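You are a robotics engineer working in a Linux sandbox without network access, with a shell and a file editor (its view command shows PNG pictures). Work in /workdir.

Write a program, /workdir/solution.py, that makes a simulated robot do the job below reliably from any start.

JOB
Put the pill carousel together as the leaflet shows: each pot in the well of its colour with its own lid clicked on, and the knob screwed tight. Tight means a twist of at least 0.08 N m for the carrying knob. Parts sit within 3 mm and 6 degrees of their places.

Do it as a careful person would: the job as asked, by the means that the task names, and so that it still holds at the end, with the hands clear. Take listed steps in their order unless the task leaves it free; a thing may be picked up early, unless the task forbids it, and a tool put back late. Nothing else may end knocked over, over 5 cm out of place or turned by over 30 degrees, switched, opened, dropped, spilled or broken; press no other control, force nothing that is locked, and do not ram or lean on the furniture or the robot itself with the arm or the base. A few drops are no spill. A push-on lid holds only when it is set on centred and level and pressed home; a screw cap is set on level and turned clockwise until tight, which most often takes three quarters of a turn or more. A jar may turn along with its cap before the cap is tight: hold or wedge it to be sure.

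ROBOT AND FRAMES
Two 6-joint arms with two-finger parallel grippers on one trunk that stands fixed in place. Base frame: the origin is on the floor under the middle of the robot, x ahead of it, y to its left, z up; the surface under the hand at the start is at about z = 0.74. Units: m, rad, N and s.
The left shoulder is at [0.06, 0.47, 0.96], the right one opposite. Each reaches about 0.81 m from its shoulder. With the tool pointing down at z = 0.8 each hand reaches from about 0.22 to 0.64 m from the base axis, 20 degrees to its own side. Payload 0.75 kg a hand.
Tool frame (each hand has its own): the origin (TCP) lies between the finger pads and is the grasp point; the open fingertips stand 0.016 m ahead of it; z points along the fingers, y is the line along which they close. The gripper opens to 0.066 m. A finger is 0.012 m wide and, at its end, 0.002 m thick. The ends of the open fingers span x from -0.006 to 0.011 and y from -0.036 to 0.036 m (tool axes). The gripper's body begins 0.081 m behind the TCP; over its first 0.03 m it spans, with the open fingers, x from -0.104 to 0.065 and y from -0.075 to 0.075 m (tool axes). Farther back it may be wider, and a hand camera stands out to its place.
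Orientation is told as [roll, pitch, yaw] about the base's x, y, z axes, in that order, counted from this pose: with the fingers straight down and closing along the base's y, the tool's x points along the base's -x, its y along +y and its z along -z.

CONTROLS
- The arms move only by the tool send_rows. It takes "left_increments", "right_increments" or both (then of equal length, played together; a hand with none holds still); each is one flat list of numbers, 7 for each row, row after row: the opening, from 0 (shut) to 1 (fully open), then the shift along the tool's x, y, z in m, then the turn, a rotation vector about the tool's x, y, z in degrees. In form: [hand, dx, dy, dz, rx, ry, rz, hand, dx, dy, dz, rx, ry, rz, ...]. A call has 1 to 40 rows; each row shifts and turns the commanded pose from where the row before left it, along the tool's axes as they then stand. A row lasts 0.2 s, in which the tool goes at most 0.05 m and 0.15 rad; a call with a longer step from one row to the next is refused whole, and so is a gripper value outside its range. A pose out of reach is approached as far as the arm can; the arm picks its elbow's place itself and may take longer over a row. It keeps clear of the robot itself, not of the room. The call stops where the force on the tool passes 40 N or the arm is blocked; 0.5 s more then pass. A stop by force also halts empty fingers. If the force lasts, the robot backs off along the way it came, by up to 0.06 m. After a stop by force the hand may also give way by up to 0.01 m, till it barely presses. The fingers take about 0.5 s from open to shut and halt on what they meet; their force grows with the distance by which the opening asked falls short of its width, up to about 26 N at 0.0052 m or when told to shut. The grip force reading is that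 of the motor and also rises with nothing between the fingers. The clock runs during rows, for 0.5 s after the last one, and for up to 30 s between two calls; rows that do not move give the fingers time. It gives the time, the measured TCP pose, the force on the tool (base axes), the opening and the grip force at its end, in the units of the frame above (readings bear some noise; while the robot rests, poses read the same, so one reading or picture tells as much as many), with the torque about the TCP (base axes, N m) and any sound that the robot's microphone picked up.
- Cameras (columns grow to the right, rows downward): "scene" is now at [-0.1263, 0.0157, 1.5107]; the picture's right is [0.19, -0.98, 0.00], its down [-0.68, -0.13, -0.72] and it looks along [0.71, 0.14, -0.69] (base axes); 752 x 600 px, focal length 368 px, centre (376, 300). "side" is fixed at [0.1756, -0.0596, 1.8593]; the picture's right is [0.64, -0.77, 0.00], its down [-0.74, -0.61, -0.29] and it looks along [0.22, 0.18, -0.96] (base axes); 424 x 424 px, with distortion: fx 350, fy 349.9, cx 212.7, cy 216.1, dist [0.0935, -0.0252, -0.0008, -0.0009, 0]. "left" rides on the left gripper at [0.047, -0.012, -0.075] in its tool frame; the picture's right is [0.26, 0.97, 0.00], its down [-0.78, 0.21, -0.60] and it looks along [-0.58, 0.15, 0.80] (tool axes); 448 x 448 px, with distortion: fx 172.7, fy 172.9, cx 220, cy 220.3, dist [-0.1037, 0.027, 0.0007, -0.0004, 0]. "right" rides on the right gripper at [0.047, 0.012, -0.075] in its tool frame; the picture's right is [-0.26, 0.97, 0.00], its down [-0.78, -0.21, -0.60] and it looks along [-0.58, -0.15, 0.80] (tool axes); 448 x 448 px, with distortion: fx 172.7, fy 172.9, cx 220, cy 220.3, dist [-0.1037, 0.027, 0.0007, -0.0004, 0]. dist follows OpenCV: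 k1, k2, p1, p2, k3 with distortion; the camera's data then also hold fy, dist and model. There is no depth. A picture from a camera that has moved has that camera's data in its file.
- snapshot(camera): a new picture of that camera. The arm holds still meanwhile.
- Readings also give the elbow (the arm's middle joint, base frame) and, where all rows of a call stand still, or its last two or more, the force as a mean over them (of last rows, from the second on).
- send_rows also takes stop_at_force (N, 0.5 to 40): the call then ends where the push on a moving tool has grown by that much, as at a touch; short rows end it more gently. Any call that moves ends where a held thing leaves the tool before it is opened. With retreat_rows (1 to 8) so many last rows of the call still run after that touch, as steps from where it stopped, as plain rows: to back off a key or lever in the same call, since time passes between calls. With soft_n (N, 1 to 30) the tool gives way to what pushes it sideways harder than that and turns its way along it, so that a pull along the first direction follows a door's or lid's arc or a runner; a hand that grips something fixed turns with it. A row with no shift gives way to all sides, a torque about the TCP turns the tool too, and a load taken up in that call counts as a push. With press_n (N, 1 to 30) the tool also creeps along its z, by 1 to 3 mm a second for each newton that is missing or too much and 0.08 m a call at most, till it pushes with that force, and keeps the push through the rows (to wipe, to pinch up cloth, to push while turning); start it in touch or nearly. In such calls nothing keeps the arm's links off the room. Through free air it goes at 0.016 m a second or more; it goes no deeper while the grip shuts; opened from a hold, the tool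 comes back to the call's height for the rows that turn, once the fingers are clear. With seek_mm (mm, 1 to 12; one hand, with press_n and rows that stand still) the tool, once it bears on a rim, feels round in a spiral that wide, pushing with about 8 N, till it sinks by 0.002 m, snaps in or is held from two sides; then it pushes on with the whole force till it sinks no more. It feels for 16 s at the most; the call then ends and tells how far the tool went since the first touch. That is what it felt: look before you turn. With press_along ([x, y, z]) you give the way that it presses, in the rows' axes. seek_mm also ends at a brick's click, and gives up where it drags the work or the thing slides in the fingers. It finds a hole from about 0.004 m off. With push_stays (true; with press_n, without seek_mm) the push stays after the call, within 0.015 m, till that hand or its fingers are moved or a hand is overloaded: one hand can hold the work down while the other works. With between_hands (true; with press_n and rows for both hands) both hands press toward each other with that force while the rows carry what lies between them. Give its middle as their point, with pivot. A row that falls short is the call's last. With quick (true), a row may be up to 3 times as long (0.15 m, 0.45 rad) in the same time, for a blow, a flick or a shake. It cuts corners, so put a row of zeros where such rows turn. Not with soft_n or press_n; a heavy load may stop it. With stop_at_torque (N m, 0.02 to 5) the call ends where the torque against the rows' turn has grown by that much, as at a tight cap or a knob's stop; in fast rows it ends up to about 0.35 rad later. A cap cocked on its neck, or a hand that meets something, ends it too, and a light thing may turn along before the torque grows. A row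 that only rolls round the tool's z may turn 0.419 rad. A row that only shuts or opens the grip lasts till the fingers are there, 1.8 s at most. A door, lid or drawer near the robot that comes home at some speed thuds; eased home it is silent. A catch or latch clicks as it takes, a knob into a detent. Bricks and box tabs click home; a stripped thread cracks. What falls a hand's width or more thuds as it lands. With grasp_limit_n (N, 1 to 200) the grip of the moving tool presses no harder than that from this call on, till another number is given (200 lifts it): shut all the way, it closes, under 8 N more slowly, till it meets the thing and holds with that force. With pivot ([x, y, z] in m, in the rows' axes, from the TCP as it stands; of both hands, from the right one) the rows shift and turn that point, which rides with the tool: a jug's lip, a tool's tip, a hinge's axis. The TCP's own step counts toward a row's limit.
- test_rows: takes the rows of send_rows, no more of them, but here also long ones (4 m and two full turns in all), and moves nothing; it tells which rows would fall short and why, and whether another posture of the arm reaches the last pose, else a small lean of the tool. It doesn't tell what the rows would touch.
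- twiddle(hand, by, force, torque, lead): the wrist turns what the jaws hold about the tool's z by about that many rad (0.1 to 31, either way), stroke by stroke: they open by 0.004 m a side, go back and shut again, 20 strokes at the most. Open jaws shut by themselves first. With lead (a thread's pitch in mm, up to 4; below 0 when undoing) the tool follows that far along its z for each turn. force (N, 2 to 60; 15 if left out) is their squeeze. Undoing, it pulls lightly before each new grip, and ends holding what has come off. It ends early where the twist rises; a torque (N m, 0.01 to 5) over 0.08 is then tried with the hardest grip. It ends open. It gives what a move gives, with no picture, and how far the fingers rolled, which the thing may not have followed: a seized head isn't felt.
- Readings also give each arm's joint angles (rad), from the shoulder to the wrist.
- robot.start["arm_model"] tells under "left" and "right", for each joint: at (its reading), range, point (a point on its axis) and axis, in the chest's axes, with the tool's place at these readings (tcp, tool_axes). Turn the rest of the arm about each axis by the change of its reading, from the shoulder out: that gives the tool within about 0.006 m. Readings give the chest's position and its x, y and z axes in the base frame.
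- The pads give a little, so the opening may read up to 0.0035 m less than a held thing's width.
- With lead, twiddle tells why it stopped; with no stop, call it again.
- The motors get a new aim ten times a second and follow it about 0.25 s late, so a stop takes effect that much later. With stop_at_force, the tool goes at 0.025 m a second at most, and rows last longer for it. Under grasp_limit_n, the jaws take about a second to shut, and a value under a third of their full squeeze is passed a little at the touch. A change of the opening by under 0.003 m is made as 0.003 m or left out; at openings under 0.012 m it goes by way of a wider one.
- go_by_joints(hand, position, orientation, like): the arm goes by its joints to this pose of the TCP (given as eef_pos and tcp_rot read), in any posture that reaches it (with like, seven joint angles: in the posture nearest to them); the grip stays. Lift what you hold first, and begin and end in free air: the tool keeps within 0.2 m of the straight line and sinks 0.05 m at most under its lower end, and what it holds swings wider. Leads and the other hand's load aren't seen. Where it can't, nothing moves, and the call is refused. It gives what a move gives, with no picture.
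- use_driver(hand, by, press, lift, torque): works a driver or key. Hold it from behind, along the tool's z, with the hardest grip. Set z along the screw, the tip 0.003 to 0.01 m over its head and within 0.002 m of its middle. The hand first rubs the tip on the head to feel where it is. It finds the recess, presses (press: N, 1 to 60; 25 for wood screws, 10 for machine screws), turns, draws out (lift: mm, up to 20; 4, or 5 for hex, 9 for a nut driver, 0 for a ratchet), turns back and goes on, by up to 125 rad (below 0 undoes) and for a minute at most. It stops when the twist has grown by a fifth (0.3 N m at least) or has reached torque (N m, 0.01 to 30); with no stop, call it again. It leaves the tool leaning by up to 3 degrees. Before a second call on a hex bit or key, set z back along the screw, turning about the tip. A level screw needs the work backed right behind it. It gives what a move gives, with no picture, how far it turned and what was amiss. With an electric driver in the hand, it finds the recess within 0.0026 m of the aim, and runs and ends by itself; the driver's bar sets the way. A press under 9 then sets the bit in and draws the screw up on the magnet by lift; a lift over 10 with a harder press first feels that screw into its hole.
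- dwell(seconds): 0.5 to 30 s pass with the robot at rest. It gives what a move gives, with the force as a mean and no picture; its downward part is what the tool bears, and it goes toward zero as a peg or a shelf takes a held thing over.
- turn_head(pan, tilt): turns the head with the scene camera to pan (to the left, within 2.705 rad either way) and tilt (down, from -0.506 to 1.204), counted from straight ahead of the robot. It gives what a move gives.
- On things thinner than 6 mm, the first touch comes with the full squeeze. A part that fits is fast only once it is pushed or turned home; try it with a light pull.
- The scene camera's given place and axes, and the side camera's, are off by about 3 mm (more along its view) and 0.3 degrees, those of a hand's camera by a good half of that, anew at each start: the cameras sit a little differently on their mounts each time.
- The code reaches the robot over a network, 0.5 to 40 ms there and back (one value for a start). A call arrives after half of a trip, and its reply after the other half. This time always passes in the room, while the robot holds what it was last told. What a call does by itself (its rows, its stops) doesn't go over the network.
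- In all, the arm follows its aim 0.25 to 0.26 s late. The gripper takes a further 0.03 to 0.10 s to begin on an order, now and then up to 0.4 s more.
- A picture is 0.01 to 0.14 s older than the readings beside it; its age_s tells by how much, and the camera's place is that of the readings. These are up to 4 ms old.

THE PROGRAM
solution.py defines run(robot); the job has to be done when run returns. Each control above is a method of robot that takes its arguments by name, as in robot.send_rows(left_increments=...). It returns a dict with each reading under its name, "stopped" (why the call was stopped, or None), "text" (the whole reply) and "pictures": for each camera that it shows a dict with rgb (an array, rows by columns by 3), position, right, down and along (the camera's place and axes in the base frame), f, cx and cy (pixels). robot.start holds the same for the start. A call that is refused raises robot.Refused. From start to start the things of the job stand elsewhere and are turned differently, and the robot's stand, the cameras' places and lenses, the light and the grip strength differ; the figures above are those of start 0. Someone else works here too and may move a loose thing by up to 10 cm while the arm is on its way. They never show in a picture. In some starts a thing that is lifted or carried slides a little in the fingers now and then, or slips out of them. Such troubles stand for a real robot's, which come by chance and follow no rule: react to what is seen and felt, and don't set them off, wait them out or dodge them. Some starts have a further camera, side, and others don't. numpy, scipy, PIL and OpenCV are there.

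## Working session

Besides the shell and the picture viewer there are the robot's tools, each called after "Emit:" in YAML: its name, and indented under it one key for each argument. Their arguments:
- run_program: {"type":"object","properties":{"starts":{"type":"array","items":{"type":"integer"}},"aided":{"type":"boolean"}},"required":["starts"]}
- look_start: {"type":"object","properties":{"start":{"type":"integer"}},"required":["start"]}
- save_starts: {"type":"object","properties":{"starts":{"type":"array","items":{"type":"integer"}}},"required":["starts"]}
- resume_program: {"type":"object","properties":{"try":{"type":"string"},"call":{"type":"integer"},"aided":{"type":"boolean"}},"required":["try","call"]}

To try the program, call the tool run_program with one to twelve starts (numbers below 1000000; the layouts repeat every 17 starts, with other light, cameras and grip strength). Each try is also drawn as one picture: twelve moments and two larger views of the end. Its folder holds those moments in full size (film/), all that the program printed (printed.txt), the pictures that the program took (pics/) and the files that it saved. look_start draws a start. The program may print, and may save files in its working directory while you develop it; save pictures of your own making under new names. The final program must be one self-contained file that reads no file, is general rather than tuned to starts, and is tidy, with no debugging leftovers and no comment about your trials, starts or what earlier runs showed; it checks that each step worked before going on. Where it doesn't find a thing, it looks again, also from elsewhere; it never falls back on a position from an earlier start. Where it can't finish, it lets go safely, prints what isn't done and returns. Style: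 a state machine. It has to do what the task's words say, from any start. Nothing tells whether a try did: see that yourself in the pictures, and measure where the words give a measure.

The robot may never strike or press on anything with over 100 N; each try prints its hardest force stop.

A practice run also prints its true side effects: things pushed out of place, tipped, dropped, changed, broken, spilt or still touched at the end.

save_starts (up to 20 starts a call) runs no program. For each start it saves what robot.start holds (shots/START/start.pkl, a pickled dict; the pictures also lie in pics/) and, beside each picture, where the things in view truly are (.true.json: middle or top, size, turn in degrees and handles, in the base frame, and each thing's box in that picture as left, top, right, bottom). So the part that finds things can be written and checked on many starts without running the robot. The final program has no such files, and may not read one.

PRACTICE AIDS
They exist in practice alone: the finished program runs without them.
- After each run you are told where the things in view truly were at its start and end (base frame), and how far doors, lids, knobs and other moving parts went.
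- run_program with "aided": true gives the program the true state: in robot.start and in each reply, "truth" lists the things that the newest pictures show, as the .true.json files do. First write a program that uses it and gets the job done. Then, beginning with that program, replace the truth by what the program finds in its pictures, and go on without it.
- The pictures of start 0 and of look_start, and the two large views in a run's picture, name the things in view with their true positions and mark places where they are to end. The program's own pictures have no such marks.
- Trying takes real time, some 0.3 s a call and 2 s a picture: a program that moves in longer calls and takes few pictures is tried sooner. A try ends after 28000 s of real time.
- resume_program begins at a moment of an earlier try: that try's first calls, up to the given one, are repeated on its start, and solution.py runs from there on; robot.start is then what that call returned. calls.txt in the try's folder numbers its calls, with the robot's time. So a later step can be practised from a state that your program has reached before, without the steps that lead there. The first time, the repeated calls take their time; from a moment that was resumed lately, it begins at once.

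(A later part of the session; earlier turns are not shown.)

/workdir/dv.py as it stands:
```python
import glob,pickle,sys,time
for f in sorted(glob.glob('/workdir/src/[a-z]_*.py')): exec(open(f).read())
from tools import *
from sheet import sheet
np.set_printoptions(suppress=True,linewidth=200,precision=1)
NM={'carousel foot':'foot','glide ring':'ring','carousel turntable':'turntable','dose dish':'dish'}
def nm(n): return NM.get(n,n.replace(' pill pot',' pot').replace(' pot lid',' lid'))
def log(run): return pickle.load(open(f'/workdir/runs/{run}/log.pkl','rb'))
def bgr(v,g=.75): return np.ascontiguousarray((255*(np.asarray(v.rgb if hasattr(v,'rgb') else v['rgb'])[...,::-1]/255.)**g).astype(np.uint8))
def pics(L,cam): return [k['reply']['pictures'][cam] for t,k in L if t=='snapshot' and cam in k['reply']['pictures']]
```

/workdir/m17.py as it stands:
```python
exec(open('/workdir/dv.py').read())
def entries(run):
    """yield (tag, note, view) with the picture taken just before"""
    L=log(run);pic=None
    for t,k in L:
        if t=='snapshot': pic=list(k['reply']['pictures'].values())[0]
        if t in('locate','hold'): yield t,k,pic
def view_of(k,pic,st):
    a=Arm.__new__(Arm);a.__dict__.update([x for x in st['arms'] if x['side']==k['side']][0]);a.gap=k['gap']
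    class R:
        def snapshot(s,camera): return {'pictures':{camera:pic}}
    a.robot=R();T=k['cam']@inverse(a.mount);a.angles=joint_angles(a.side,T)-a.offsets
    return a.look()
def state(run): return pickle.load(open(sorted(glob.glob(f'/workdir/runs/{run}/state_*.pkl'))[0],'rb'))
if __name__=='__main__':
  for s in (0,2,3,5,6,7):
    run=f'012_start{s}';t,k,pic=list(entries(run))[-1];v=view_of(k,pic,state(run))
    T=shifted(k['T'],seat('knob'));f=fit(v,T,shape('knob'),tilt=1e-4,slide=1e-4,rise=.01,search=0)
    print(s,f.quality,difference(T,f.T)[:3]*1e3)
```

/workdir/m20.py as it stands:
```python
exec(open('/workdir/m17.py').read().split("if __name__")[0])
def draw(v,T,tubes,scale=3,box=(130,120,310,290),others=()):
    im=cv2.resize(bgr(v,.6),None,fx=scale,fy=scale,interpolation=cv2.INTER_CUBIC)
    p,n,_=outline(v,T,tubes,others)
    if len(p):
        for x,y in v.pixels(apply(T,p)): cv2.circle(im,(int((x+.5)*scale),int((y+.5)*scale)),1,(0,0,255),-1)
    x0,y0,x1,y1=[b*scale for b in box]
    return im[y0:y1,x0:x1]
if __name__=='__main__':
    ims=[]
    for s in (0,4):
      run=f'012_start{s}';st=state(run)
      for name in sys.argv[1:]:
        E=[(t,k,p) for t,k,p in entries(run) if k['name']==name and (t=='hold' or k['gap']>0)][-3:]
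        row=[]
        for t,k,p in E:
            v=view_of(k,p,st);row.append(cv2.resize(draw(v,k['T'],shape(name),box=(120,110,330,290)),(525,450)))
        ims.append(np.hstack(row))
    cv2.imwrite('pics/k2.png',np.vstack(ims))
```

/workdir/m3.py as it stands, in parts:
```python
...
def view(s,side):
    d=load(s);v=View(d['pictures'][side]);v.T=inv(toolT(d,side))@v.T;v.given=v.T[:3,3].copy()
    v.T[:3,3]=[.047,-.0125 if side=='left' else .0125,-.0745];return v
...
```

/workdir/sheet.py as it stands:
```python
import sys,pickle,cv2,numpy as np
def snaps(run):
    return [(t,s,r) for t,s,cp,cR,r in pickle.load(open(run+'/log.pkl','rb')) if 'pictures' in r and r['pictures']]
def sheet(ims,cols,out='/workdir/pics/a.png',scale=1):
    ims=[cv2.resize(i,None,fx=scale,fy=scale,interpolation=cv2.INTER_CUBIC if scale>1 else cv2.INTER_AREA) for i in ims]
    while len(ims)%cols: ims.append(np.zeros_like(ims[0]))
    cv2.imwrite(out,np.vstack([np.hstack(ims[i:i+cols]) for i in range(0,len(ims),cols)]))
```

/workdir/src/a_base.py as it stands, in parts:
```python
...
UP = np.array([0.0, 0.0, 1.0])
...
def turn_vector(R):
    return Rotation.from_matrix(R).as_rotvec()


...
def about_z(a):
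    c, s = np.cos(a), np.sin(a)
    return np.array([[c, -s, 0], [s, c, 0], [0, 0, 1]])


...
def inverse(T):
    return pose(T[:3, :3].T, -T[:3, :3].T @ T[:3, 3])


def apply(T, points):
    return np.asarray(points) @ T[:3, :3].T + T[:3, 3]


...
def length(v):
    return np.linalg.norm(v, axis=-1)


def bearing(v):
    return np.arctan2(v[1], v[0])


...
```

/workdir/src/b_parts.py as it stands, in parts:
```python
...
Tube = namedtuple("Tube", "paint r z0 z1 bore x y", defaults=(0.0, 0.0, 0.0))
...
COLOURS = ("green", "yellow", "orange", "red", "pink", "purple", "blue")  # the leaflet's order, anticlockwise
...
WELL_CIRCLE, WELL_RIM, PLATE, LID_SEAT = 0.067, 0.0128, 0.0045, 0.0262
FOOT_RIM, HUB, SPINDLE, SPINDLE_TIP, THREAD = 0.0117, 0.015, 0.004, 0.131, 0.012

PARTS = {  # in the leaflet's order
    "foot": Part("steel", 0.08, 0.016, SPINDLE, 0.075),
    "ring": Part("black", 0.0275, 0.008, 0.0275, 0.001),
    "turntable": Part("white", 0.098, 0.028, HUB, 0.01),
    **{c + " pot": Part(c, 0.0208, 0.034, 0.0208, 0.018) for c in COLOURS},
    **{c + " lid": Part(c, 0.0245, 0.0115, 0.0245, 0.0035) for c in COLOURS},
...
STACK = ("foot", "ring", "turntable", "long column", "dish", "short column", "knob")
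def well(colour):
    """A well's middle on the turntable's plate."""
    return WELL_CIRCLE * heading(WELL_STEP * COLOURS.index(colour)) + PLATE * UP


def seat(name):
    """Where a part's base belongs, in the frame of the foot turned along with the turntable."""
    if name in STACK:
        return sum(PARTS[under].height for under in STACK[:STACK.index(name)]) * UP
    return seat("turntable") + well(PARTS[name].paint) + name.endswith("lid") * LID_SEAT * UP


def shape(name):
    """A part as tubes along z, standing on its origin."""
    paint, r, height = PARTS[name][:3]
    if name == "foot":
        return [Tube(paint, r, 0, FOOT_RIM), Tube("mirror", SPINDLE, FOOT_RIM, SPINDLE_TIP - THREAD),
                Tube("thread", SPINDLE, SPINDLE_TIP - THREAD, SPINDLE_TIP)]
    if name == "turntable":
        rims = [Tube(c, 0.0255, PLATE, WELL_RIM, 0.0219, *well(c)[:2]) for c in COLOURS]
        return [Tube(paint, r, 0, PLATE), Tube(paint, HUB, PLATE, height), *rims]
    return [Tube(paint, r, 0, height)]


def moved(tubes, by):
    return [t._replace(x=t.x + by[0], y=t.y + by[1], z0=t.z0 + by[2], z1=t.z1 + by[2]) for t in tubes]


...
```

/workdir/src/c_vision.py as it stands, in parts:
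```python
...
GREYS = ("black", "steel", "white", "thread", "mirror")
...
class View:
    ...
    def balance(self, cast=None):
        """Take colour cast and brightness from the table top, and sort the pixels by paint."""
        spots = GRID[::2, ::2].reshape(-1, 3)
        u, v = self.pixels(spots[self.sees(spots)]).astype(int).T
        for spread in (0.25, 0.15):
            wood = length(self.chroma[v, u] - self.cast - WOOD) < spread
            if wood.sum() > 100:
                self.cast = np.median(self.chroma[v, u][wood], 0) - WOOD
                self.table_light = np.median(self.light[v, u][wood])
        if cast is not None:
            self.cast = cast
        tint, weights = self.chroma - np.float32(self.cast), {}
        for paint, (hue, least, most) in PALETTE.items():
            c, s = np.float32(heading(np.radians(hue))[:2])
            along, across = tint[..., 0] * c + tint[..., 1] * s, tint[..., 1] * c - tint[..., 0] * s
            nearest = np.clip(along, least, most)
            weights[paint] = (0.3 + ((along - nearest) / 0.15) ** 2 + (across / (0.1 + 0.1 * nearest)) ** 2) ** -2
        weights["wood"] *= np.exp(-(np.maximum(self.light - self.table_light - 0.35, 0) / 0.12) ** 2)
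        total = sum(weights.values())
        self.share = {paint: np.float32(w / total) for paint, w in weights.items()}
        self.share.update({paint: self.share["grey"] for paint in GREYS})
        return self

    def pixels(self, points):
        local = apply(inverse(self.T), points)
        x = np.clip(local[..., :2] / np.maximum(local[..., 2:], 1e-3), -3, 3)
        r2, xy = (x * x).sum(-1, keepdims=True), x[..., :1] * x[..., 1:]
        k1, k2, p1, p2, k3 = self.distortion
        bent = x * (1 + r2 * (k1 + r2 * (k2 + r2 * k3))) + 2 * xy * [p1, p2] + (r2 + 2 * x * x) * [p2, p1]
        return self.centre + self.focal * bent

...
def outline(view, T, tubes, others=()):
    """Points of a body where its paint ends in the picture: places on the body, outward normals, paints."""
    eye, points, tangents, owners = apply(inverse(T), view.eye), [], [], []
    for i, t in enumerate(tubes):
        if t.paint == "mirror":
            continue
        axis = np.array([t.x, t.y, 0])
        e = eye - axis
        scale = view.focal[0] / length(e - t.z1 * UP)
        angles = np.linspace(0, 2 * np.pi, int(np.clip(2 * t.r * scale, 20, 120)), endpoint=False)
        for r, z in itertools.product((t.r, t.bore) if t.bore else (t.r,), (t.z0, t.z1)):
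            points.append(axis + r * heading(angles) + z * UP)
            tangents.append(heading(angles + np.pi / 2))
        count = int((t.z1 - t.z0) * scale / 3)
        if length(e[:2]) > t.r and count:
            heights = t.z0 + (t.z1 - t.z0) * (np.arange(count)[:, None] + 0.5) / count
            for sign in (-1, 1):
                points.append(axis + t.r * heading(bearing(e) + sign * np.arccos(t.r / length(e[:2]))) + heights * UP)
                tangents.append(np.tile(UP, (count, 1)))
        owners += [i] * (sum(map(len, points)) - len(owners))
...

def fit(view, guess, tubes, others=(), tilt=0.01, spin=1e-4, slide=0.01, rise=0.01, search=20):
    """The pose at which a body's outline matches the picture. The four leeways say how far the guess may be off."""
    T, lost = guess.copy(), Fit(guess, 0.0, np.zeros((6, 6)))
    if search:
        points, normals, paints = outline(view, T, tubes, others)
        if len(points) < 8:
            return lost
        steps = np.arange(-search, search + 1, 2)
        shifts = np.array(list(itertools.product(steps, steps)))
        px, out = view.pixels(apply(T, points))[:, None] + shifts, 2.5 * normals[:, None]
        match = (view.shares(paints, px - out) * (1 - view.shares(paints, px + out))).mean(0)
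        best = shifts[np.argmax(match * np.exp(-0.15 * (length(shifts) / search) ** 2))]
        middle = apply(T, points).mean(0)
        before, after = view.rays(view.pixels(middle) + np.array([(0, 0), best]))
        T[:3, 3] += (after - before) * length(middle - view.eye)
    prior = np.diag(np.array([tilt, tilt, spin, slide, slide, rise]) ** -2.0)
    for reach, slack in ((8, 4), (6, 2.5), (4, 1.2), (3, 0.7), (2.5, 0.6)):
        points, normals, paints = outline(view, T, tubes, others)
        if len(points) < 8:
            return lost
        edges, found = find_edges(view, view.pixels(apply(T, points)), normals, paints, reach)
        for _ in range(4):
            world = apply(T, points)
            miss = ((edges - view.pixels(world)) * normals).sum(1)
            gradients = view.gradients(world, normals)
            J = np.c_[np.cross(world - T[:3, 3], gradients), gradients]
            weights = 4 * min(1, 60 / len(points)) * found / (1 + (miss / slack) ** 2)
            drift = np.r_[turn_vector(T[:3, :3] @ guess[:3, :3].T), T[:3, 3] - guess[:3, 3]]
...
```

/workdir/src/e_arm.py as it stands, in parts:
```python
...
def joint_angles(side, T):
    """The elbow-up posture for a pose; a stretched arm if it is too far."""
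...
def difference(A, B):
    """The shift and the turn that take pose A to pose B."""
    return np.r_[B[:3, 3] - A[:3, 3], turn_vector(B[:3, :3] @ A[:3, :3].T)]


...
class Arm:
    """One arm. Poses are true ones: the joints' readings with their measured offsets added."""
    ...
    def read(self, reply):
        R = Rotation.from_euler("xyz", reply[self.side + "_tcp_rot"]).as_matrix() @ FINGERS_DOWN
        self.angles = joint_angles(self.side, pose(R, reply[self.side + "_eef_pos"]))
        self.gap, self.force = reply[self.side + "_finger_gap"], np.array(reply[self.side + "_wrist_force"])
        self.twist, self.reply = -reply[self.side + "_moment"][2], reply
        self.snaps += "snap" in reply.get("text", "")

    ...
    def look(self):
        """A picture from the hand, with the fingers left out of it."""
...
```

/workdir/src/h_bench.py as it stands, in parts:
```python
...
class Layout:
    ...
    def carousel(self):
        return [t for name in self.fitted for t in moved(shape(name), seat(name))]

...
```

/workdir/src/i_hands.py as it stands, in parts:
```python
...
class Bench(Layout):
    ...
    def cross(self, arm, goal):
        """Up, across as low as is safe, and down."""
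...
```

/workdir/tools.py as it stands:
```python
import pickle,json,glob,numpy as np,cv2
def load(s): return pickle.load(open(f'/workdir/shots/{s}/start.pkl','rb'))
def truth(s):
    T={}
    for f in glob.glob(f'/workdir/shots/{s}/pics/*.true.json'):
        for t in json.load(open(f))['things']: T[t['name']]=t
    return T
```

View /workdir/pics/k2.png

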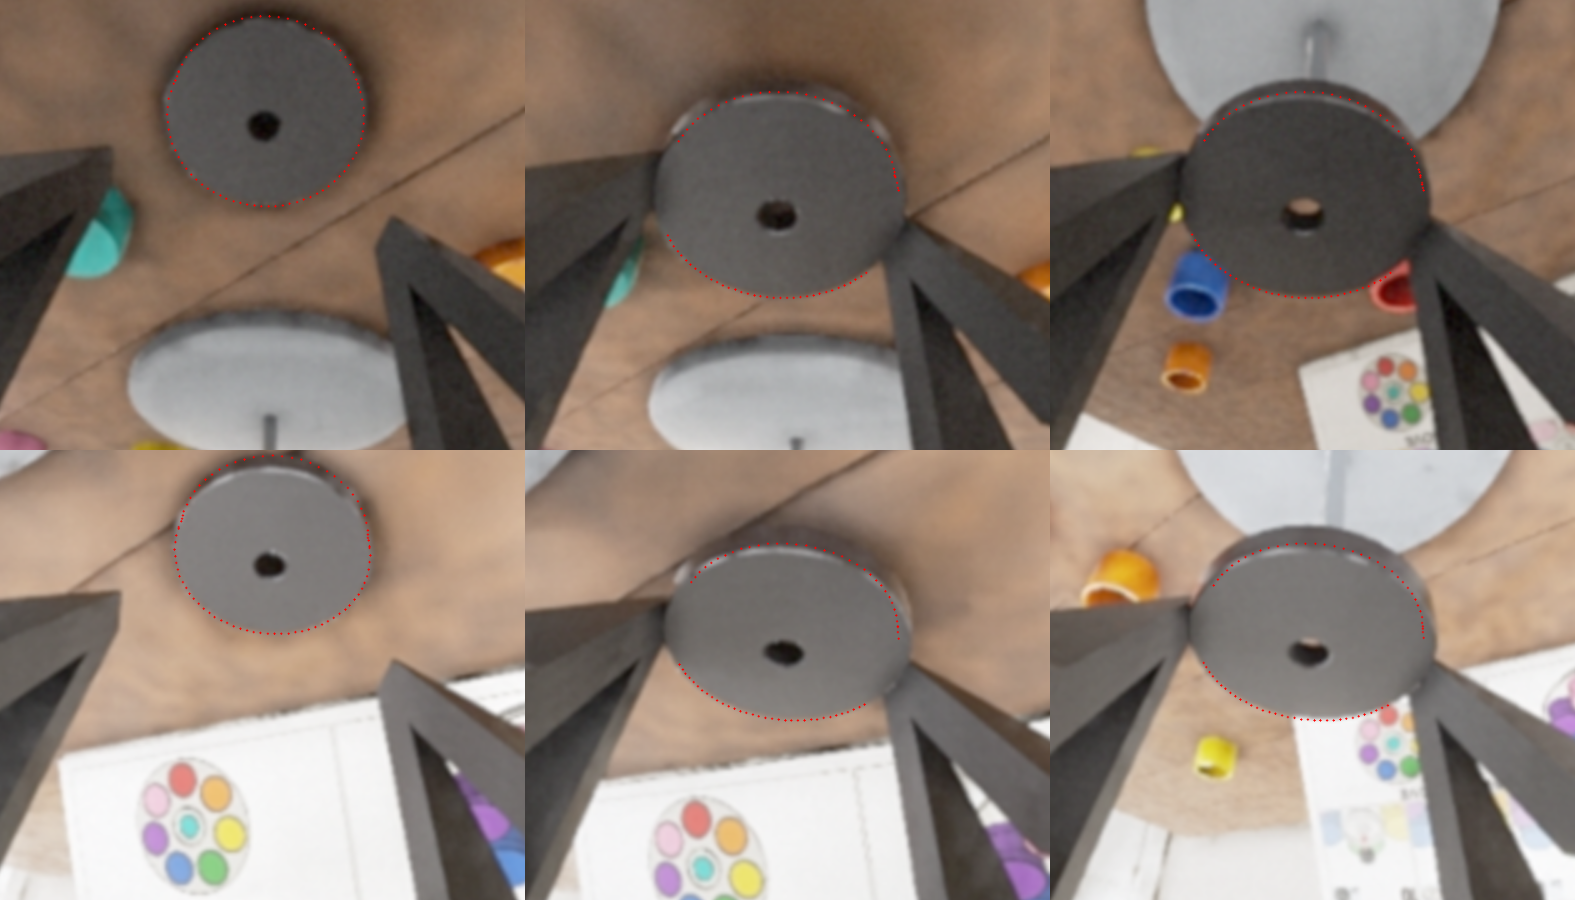

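```bash
cd /workdir && python3 m20.py "long column" "short column" dish && python3 -c "
import cv2;im=cv2.imread('/workdir/pics/k2.png');h=im.shape[0]//2
import numpy as np
a=np.hstack([im[:h],im[h:]]);cv2.imwrite('/workdir/pics/k2.png',cv2.resize(a,None,fx=.62,fy=.62,interpolation=cv2.INTER_AREA))"
```

```text
(no output)
```

View /workdir/pics/k2.png

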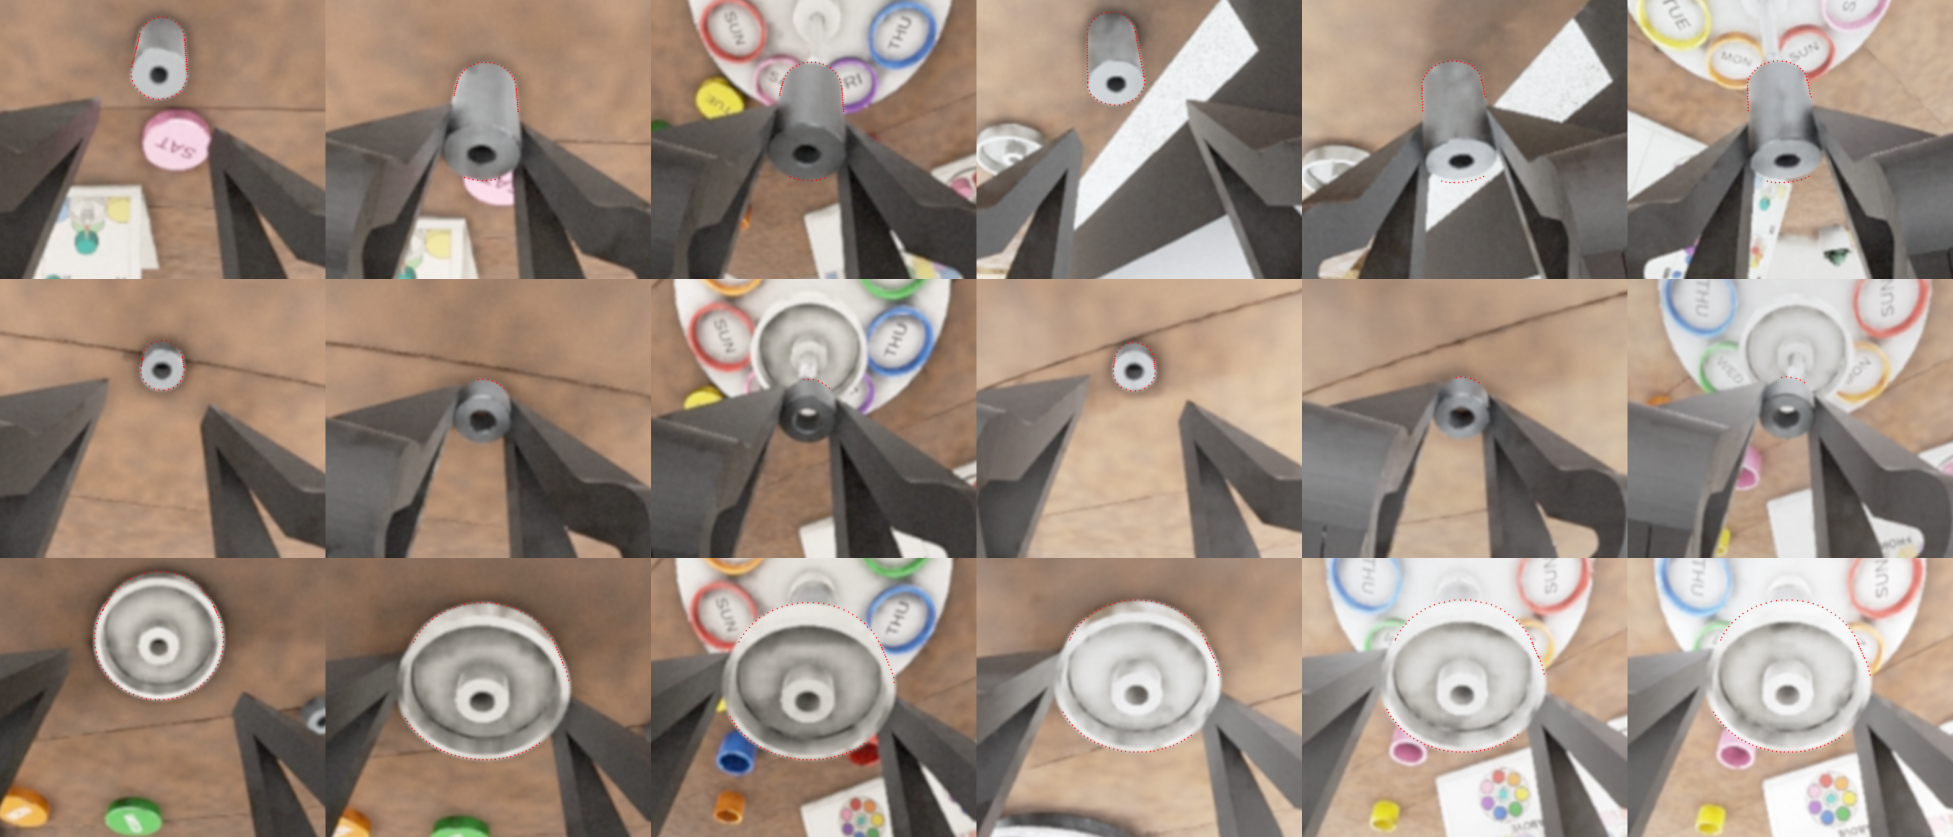

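```bash
cd /workdir && python3 - <<'EOF'
p='src/b_parts.py';s=open(p).read()
s=s.replace("FOOT_RIM, HUB, SPINDLE, SPINDLE_TIP, THREAD = 0.0117, 0.015, 0.004, 0.131, 0.012",
"FOOT_RIM, HUB, BORE, SPINDLE, SPINDLE_TIP, THREAD, PITCH = 0.0117, 0.015, 0.0046, 0.004, 0.131, 0.012, 0.00125")
old=s[s.index('def shape(name):'):s.index('def moved(')]
new='''def shape(name, loose=True):
    """A part as tubes along z, standing on its origin. Walls that mirror their surroundings have no paint to go by."""
    paint, r, height = PARTS[name][:3]
    hole = [Tube("hole", BORE, height, height + 1e-4)] if loose and name in STACK[1:-1] else []
    if name == "foot":
        return [Tube(paint, r, 0, FOOT_RIM), Tube("mirror", SPINDLE, FOOT_RIM, SPINDLE_TIP - THREAD),
                Tube("thread", SPINDLE, SPINDLE_TIP - THREAD, SPINDLE_TIP)]
    if name == "ring":
        return [Tube("mirror", r, 0, height - 0.001), Tube(paint, r, height - 0.001, height), *hole]
    if name == "turntable":
        rims = [Tube(c, 0.0255, PLATE, WELL_RIM, 0.0219, *well(c)[:2]) for c in COLOURS]
        return [Tube(paint, r, 0, PLATE), Tube(paint, HUB, PLATE, height), *rims, *hole]
    return [Tube(paint, r, 0, height), *hole]


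'''
s=s.replace(old,new);open(p,'w').write(s)
p='src/h_bench.py';s=open(p).read()
s=s.replace("for t in moved(shape(name), seat(name))]","for t in moved(shape(name, loose=False), seat(name))]");open(p,'w').write(s)
p='src/c_vision.py';s=open(p).read()
s=s.replace('''        self.share.update({paint: self.share["grey"] for paint in GREYS})
''','''        self.share.update({paint: self.share["grey"] for paint in GREYS})
        shade = cv2.morphologyEx(self.light, cv2.MORPH_BLACKHAT, cv2.getStructuringElement(cv2.MORPH_ELLIPSE, (21, 21)))
        self.share["hole"] = np.clip((shade - 0.08) / 0.3, 0, 1)
''')
s=s.replace('''        if t.paint == "mirror":
            continue
        axis = np.array([t.x, t.y, 0])
        e = eye - axis
        scale = view.focal[0] / length(e - t.z1 * UP)
''','''        axis = np.array([t.x, t.y, 0])
        e = eye - axis
        scale = view.focal[0] / length(e - t.z1 * UP)
        if t.paint == "mirror" or t.paint == "hole" and t.r * scale < 4:
            continue
''')
s=s.replace('''        for r, z in itertools.product((t.r, t.bore) if t.bore else (t.r,), (t.z0, t.z1)):''','''        for r, z in itertools.product((t.r, t.bore) if t.bore else (t.r,), (t.z0, t.z1)):''')
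s=s.replace('''def fit(view, guess, tubes, others=(), tilt=0.01, spin=1e-4, slide=0.01, rise=0.01, search=20):
    """The pose at which a body's outline matches the picture. The four leeways say how far the guess may be off."""''',
'''def fit(view, guess, tubes, others=(), tilt=1e-4, spin=1e-4, slide=0.01, rise=0.01, search=0, jaws=None):
    """The pose at which a body's outline matches the picture. The four leeways say how far the guess may be off.

    Between jaws that close along the given line, a body can neither shift along that line nor tilt toward it."""''')
s=s.replace('''** -2.0)
    for reach''','''** -2.0)
    if jaws is not None:
        for way in np.r_[np.cross(jaws, UP), 0, 0, 0], np.r_[0, 0, 0, jaws]:
            prior += np.outer(way, way) / 1e-4 ** 2
    for reach''')
open(p,'w').write(s)
EOF
cat > m21.py <<'EOF'
exec(open('/workdir/m20.py').read().split("if __name__")[0])
import collections
np.set_printoptions(precision=1,floatmode='fixed',sign=' ')
def tilt_of(T,tool): return np.degrees(turn_vector(T[:3,:3]@about_z(-bearing(T[:2,0])))@tool[:3,1]) if 0 else np.degrees(np.arcsin(np.cross(UP,T[:3,2])@tool[:3,1]))
out=collections.defaultdict(list)
for s in (0,1,2,3,4,5,6,7):
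    run=f'012_start{s}';st=state(run);n=collections.Counter()
    for t,k,p in entries(run):
        name=k['name']
        if t!='hold' or not any(a in name for a in sys.argv[1:]): continue
        if k['first']: n[name]+=1
        if n[name]>2: continue
        v=view_of(k,p,st);tool=k['tool'];tb=shape(name)
        if k['first']:
            a=fit(v,k['guess'],tb,spin=.05,slide=.004,rise=.002,search=8);ih=inverse(tool)@a.T
            b=fit(v,a.T,tb,tilt=.1,spin=.05,slide=.005,rise=.005,jaws=tool[:3,1])
            out[name].append('%d first q%.2f %s | q%.2f %s t%5.1f'%(s,a.quality,difference(inverse(tool)@k['guess'],ih)[:3]*1e3,b.quality,difference(ih,inverse(tool)@b.T)[[0,2]]*1e3,tilt_of(b.T,tool)-tilt_of(a.T,tool)))
        else:
            T=tool@ih
            a=fit(v,T,tb,spin=.05,slide=1e-5,rise=1e-5)
            c=fit(v,T,tb,spin=.05,slide=.005,rise=.005,search=10,jaws=tool[:3,1])
            b=fit(v,T,tb,tilt=.1,spin=.05,slide=.005,rise=.005,search=10,jaws=tool[:3,1])
            out[name][-1]+=' || q%.2f | q%.2f %s | q%.2f %s t%5.1f'%(a.quality,c.quality,difference(ih,inverse(tool)@c.T)[[0,2]]*1e3,b.quality,difference(ih,inverse(tool)@b.T)[[0,2]]*1e3,tilt_of(b.T,tool)-tilt_of(a.T,tool))
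for n,l in out.items():
    print(n);print('\n'.join(x[:135] for x in l))
EOF
python3 m21.py ring column dish
```

```text
Traceback (most recent call last):
  File "/workdir/m21.py", line 1, in <module>
    exec(open('/workdir/m20.py').read().split("if __name__")[0])
    ~~~~^^^^^^^^^^^^^^^^^^^^^^^^^^^^^^^^^^^^^^^^^^^^^^^^^^^^^^^^
  File "<string>", line 1
    exec(open('/workdir/m17.py').read().split("
                                              ^
SyntaxError: unterminated string literal (detected at line 1)
```

```bash
cd /workdir && cat > rp.py <<'EOF'
exec(open('/workdir/dv.py').read())
import collections
def entries(run):
    L=log(run);pic=None
    for t,k in L:
        if t=='snapshot': pic=list(k['reply']['pictures'].values())[0];tr=k['reply'].get('truth')
        if t in('locate','hold'):
            tr2=tr.get('things') if isinstance(tr,dict) else tr
            k['truth']={nm(x['name']):x for x in tr2 or []}
            yield t,k,pic
def view_of(k,pic,st):
    a=Arm.__new__(Arm);a.__dict__.update([x for x in st['arms'] if x['side']==k['side']][0]);a.gap=k['gap']
    class R:
        def snapshot(s,camera): return {'pictures':{camera:pic}}
    a.robot=R();T=k['cam']@inverse(a.mount);a.angles=joint_angles(a.side,T)-a.offsets
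    v=a.look();v.T=k['cam'];return v
def state(run): return pickle.load(open(sorted(glob.glob(f'/workdir/runs/{run}/state_*.pkl'))[0],'rb'))
def draw(v,T,tubes,scale=3,box=(120,110,330,290),others=()):
    im=cv2.resize(bgr(v,.6),None,fx=scale,fy=scale,interpolation=cv2.INTER_CUBIC)
    p,n,_=outline(v,T,tubes,others)
    if len(p):
        for x,y in v.pixels(apply(T,p)): cv2.circle(im,(int((x+.5)*scale),int((y+.5)*scale)),1,(0,0,255),-1)
    x0,y0,x1,y1=[b*scale for b in box]
    return im[y0:y1,x0:x1]
EOF
sed -i "1s/.*/exec(open('\/workdir\/rp.py').read())/" m21.py; python3 m21.py ring column dish
```

```text
Traceback (most recent call last):
  File "/workdir/m21.py", line 8, in <module>
    for t,k,p in entries(run):
                 ~~~~~~~^^^^^
  File "<string>", line 4, in entries
  File "<string>", line 8, in log
FileNotFoundError: [Errno 2] No such file or directory: '/workdir/runs/012_start1/log.pkl'
```

```bash
cd /workdir && sed -i "s/for s in (0,1,2/for s in (0,2/" m21.py; python3 m21.py ring column dish
```

```text
long column
0 first q1.00 [-0.2  0.1  0.5] | q0.99 [ 0.0 -0.0] t  0.0 || q0.97 | q1.00 [ 0.0 -0.1] | q0.98 [ 0.0 -0.8] t -0.7
0 first q0.99 [ 0.0  0.1  0.3] | q0.99 [-0.0 -0.0] t -0.1 || q0.63 | q0.63 [-0.4  0.8] | q0.64 [-0.6  1.0] t -0.1
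2 first q1.00 [-0.1 -0.0  0.5] | q1.00 [-0.1 -0.3] t -0.6 || q0.80 | q0.82 [-0.2  0.2] | q0.81 [-0.1  0.1] t  0.2
3 first q0.93 [-0.6 -0.1  1.1] | q0.93 [-0.0 -0.2] t -0.4 || q0.80 | q0.81 [-0.4  0.6] | q0.81 [-0.4  0.5] t -0.1
4 first q0.87 [-0.8 -0.3 -0.2] | q0.86 [-0.0 -0.3] t -0.4 || q0.77 | q0.79 [-0.1  0.3] | q0.77 [ 0.1  0.2] t  0.2
5 first q1.00 [ 0.8  0.2 -0.5] | q1.00 [ 0.0  0.3] t  0.6 || q0.94 | q0.94 [ 0.1 -0.3] | q0.94 [ 0.2 -0.1] t  0.2
5 first q1.00 [-0.0  0.2  1.0] | q1.00 [-0.1 -0.1] t -0.2 || q0.19 | q0.58 [-0.4  4.1] | q0.59 [-0.4  4.0] t -0.2
6 first q0.88 [-1.8  0.4  1.3] | q0.91 [ 0.0  0.7] t  1.2 || q0.51 | q0.65 [-0.9  1.2] | q0.64 [-0.4  1.2] t  0.9
7 first q1.00 [-0.6  0.2  0.1] | q1.00 [-0.0 -0.1] t -0.1 || q0.73 | q0.70 [ 0.3 -0.6] | q0.72 [ 1.0 -1.0] t  0.7
ring
0 first q0.98 [-0.6 -0.5 -2.5] | q0.99 [-0.0  0.0] t -0.1 || q0.87 | q0.83 [-0.3  0.4] | q0.84 [-0.4  1.0] t -1.1
2 first q1.00 [-0.9 -0.5 -1.4] | q1.00 [-0.1  0.2] t -0.4 || q1.00 | q1.00 [ 0.4 -0.6] | q1.00 [ 0.4 -0.6] t  0.1
2 first q1.00 [ 1.5 -0.2 -2.2] | q1.00 [ 0.4 -0.7] t  0.5 || q0.88 | q0.87 [ 0.2  0.0] | q0.88 [ 0.1  0.4] t -0.8
3 first q0.98 [ 1.2 -0.3 -0.6] | q0.97 [-0.1  0.2] t -0.4 || q0.99 | q1.00 [-0.0  0.1] | q1.00 [-0.2  0.5] t -0.7
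3 first q1.00 [ 1.6  0.0 -1.6] | q1.00 [ 0.1 -0.2] t  0.3 || q0.66 | q0.70 [ 0.0  0.4] | q0.72 [-0.0  0.0] t  1.7
4 first q1.00 [ 0.6 -0.1 -1.0] | q1.00 [ 0.0  0.0] t -0.1 || q0.79 | q0.77 [-0.4  0.7] | q0.79 [-0.2  0.3] t  0.4
5 first q0.99 [ 1.0 -0.0  0.1] | q1.00 [-0.1  0.3] t -0.7 || q0.82 | q0.80 [ 0.3 -0.2] | q0.76 [ 0.2  0.1] t -1.1
6 first q0.72 [-0.3 -0.3 -0.4] | q0.73 [ 0.1 -0.3] t  0.7 || q0.86 | q0.87 [ 0.1  0.0] | q0.87 [ 0.0  0.2] t -0.3
7 first q1.00 [-0.4 -0.0 -0.7] | q1.00 [-0.1  0.2] t -0.4 || q0.89 | q0.88 [ 0.3 -0.4] | q0.88 [ 0.3 -0.2] t -0.4
dish
0 first q0.99 [-0.2  0.2  0.4] | q1.00 [-0.1  0.2] t -0.4 || q0.71 | q0.72 [ 0.4 -0.4] | q0.68 [ 0.1 -0.1] t -0.5
2 first q1.00 [-0.1  0.3 -0.3] | q1.00 [-0.1  0.3] t -0.8 || q0.77 | q0.77 [ 0.2 -0.1] | q0.76 [ 0.0  0.2] t -0.8
3 first q0.92 [-0.3  0.5  1.1] | q0.91 [ 0.0 -0.0] t -0.0 || q0.91 | q0.91 [ 0.0 -0.1] | q0.90 [ 0.0 -0.2] t  0.1
3 first q0.85 [-2.0  0.4  0.8] | q0.87 [-0.0  0.1] t -0.2 || q0.66 | q0.64 [ 0.3 -0.2] | q0.66 [ 0.2  0.1] t -0.6
4 first q0.94 [-0.4  0.2  0.7] | q0.94 [-0.0  0.1] t -0.1 || q0.73 | q0.72 [ 0.3 -0.3] | q0.72 [ 0.3 -0.3] t -0.0 || q0.69 | q0.70 [ 0.
5 first q0.88 [ 0.1  0.4  0.4] | q0.89 [-0.0  0.0] t -0.1 || q0.14 | q0.76 [ 0.8  7.0] | q0.75 [ 0.8  6.8] t  0.7
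6 first q1.00 [-0.5  0.3 -0.0] | q1.00 [ 0.0 -0.0] t  0.1 || q0.70 | q0.71 [ 0.3 -0.2] | q0.70 [ 0.4 -0.3] t  0.2
7 first q0.95 [-0.8  0.6  0.7] | q0.93 [-0.1  0.2] t -0.4 || q0.75 | q0.76 [ 0.5 -0.5] | q0.76 [ 0.4 -0.5] t -0.2
short column
0 first q0.88 [-1.1  0.3  2.6] | q0.88 [-0.2  0.4] t -0.2 || q0.12 | q0.27 [ 2.0 -6.7] | q0.31 [ 0.4 -3.5] t  0.2
2 first q0.96 [-1.7  0.4  0.8] | q1.00 [ 0.1 -0.8] t -1.5 || q0.58 | q0.58 [-0.3  0.6] | q0.64 [-1.0  1.3] t -1.2
3 first q1.00 [-0.1  0.2  2.5] | q1.00 [-0.3  0.6] t -0.4 || q0.35 | q0.34 [ 5.5 -1.8] | q0.40 [ 9.9  1.9] t 26.0
4 first q0.00 [ 0.0  0.0  0.0] | q0.00 [ 0.0  0.0] t  0.0 || q0.00 | q0.00 [ 0.0  0.0] | q0.00 [ 0.0  0.0] t  0.0
5 first q1.00 [-0.3  0.6  0.6] | q1.00 [-0.1  0.4] t -0.0 || q0.09 | q0.00 [-0.0 -0.0] | q0.00 [-0.0 -0.0] t  0.0
6 first q1.00 [-1.3  0.2  0.5] | q1.00 [ 0.0 -0.2] t -0.4 || q0.27 | q0.31 [ 3.3  6.6] | q0.42 [ 8.7  6.2] t 23.8
7 first q1.00 [-1.8  0.6  3.1] | q1.00 [-0.2  0.3] t -0.5 || q0.38 | q0.27 [ 6.6 -4.4] | q0.42 [ 6.4 -8.8] t -9.5
```

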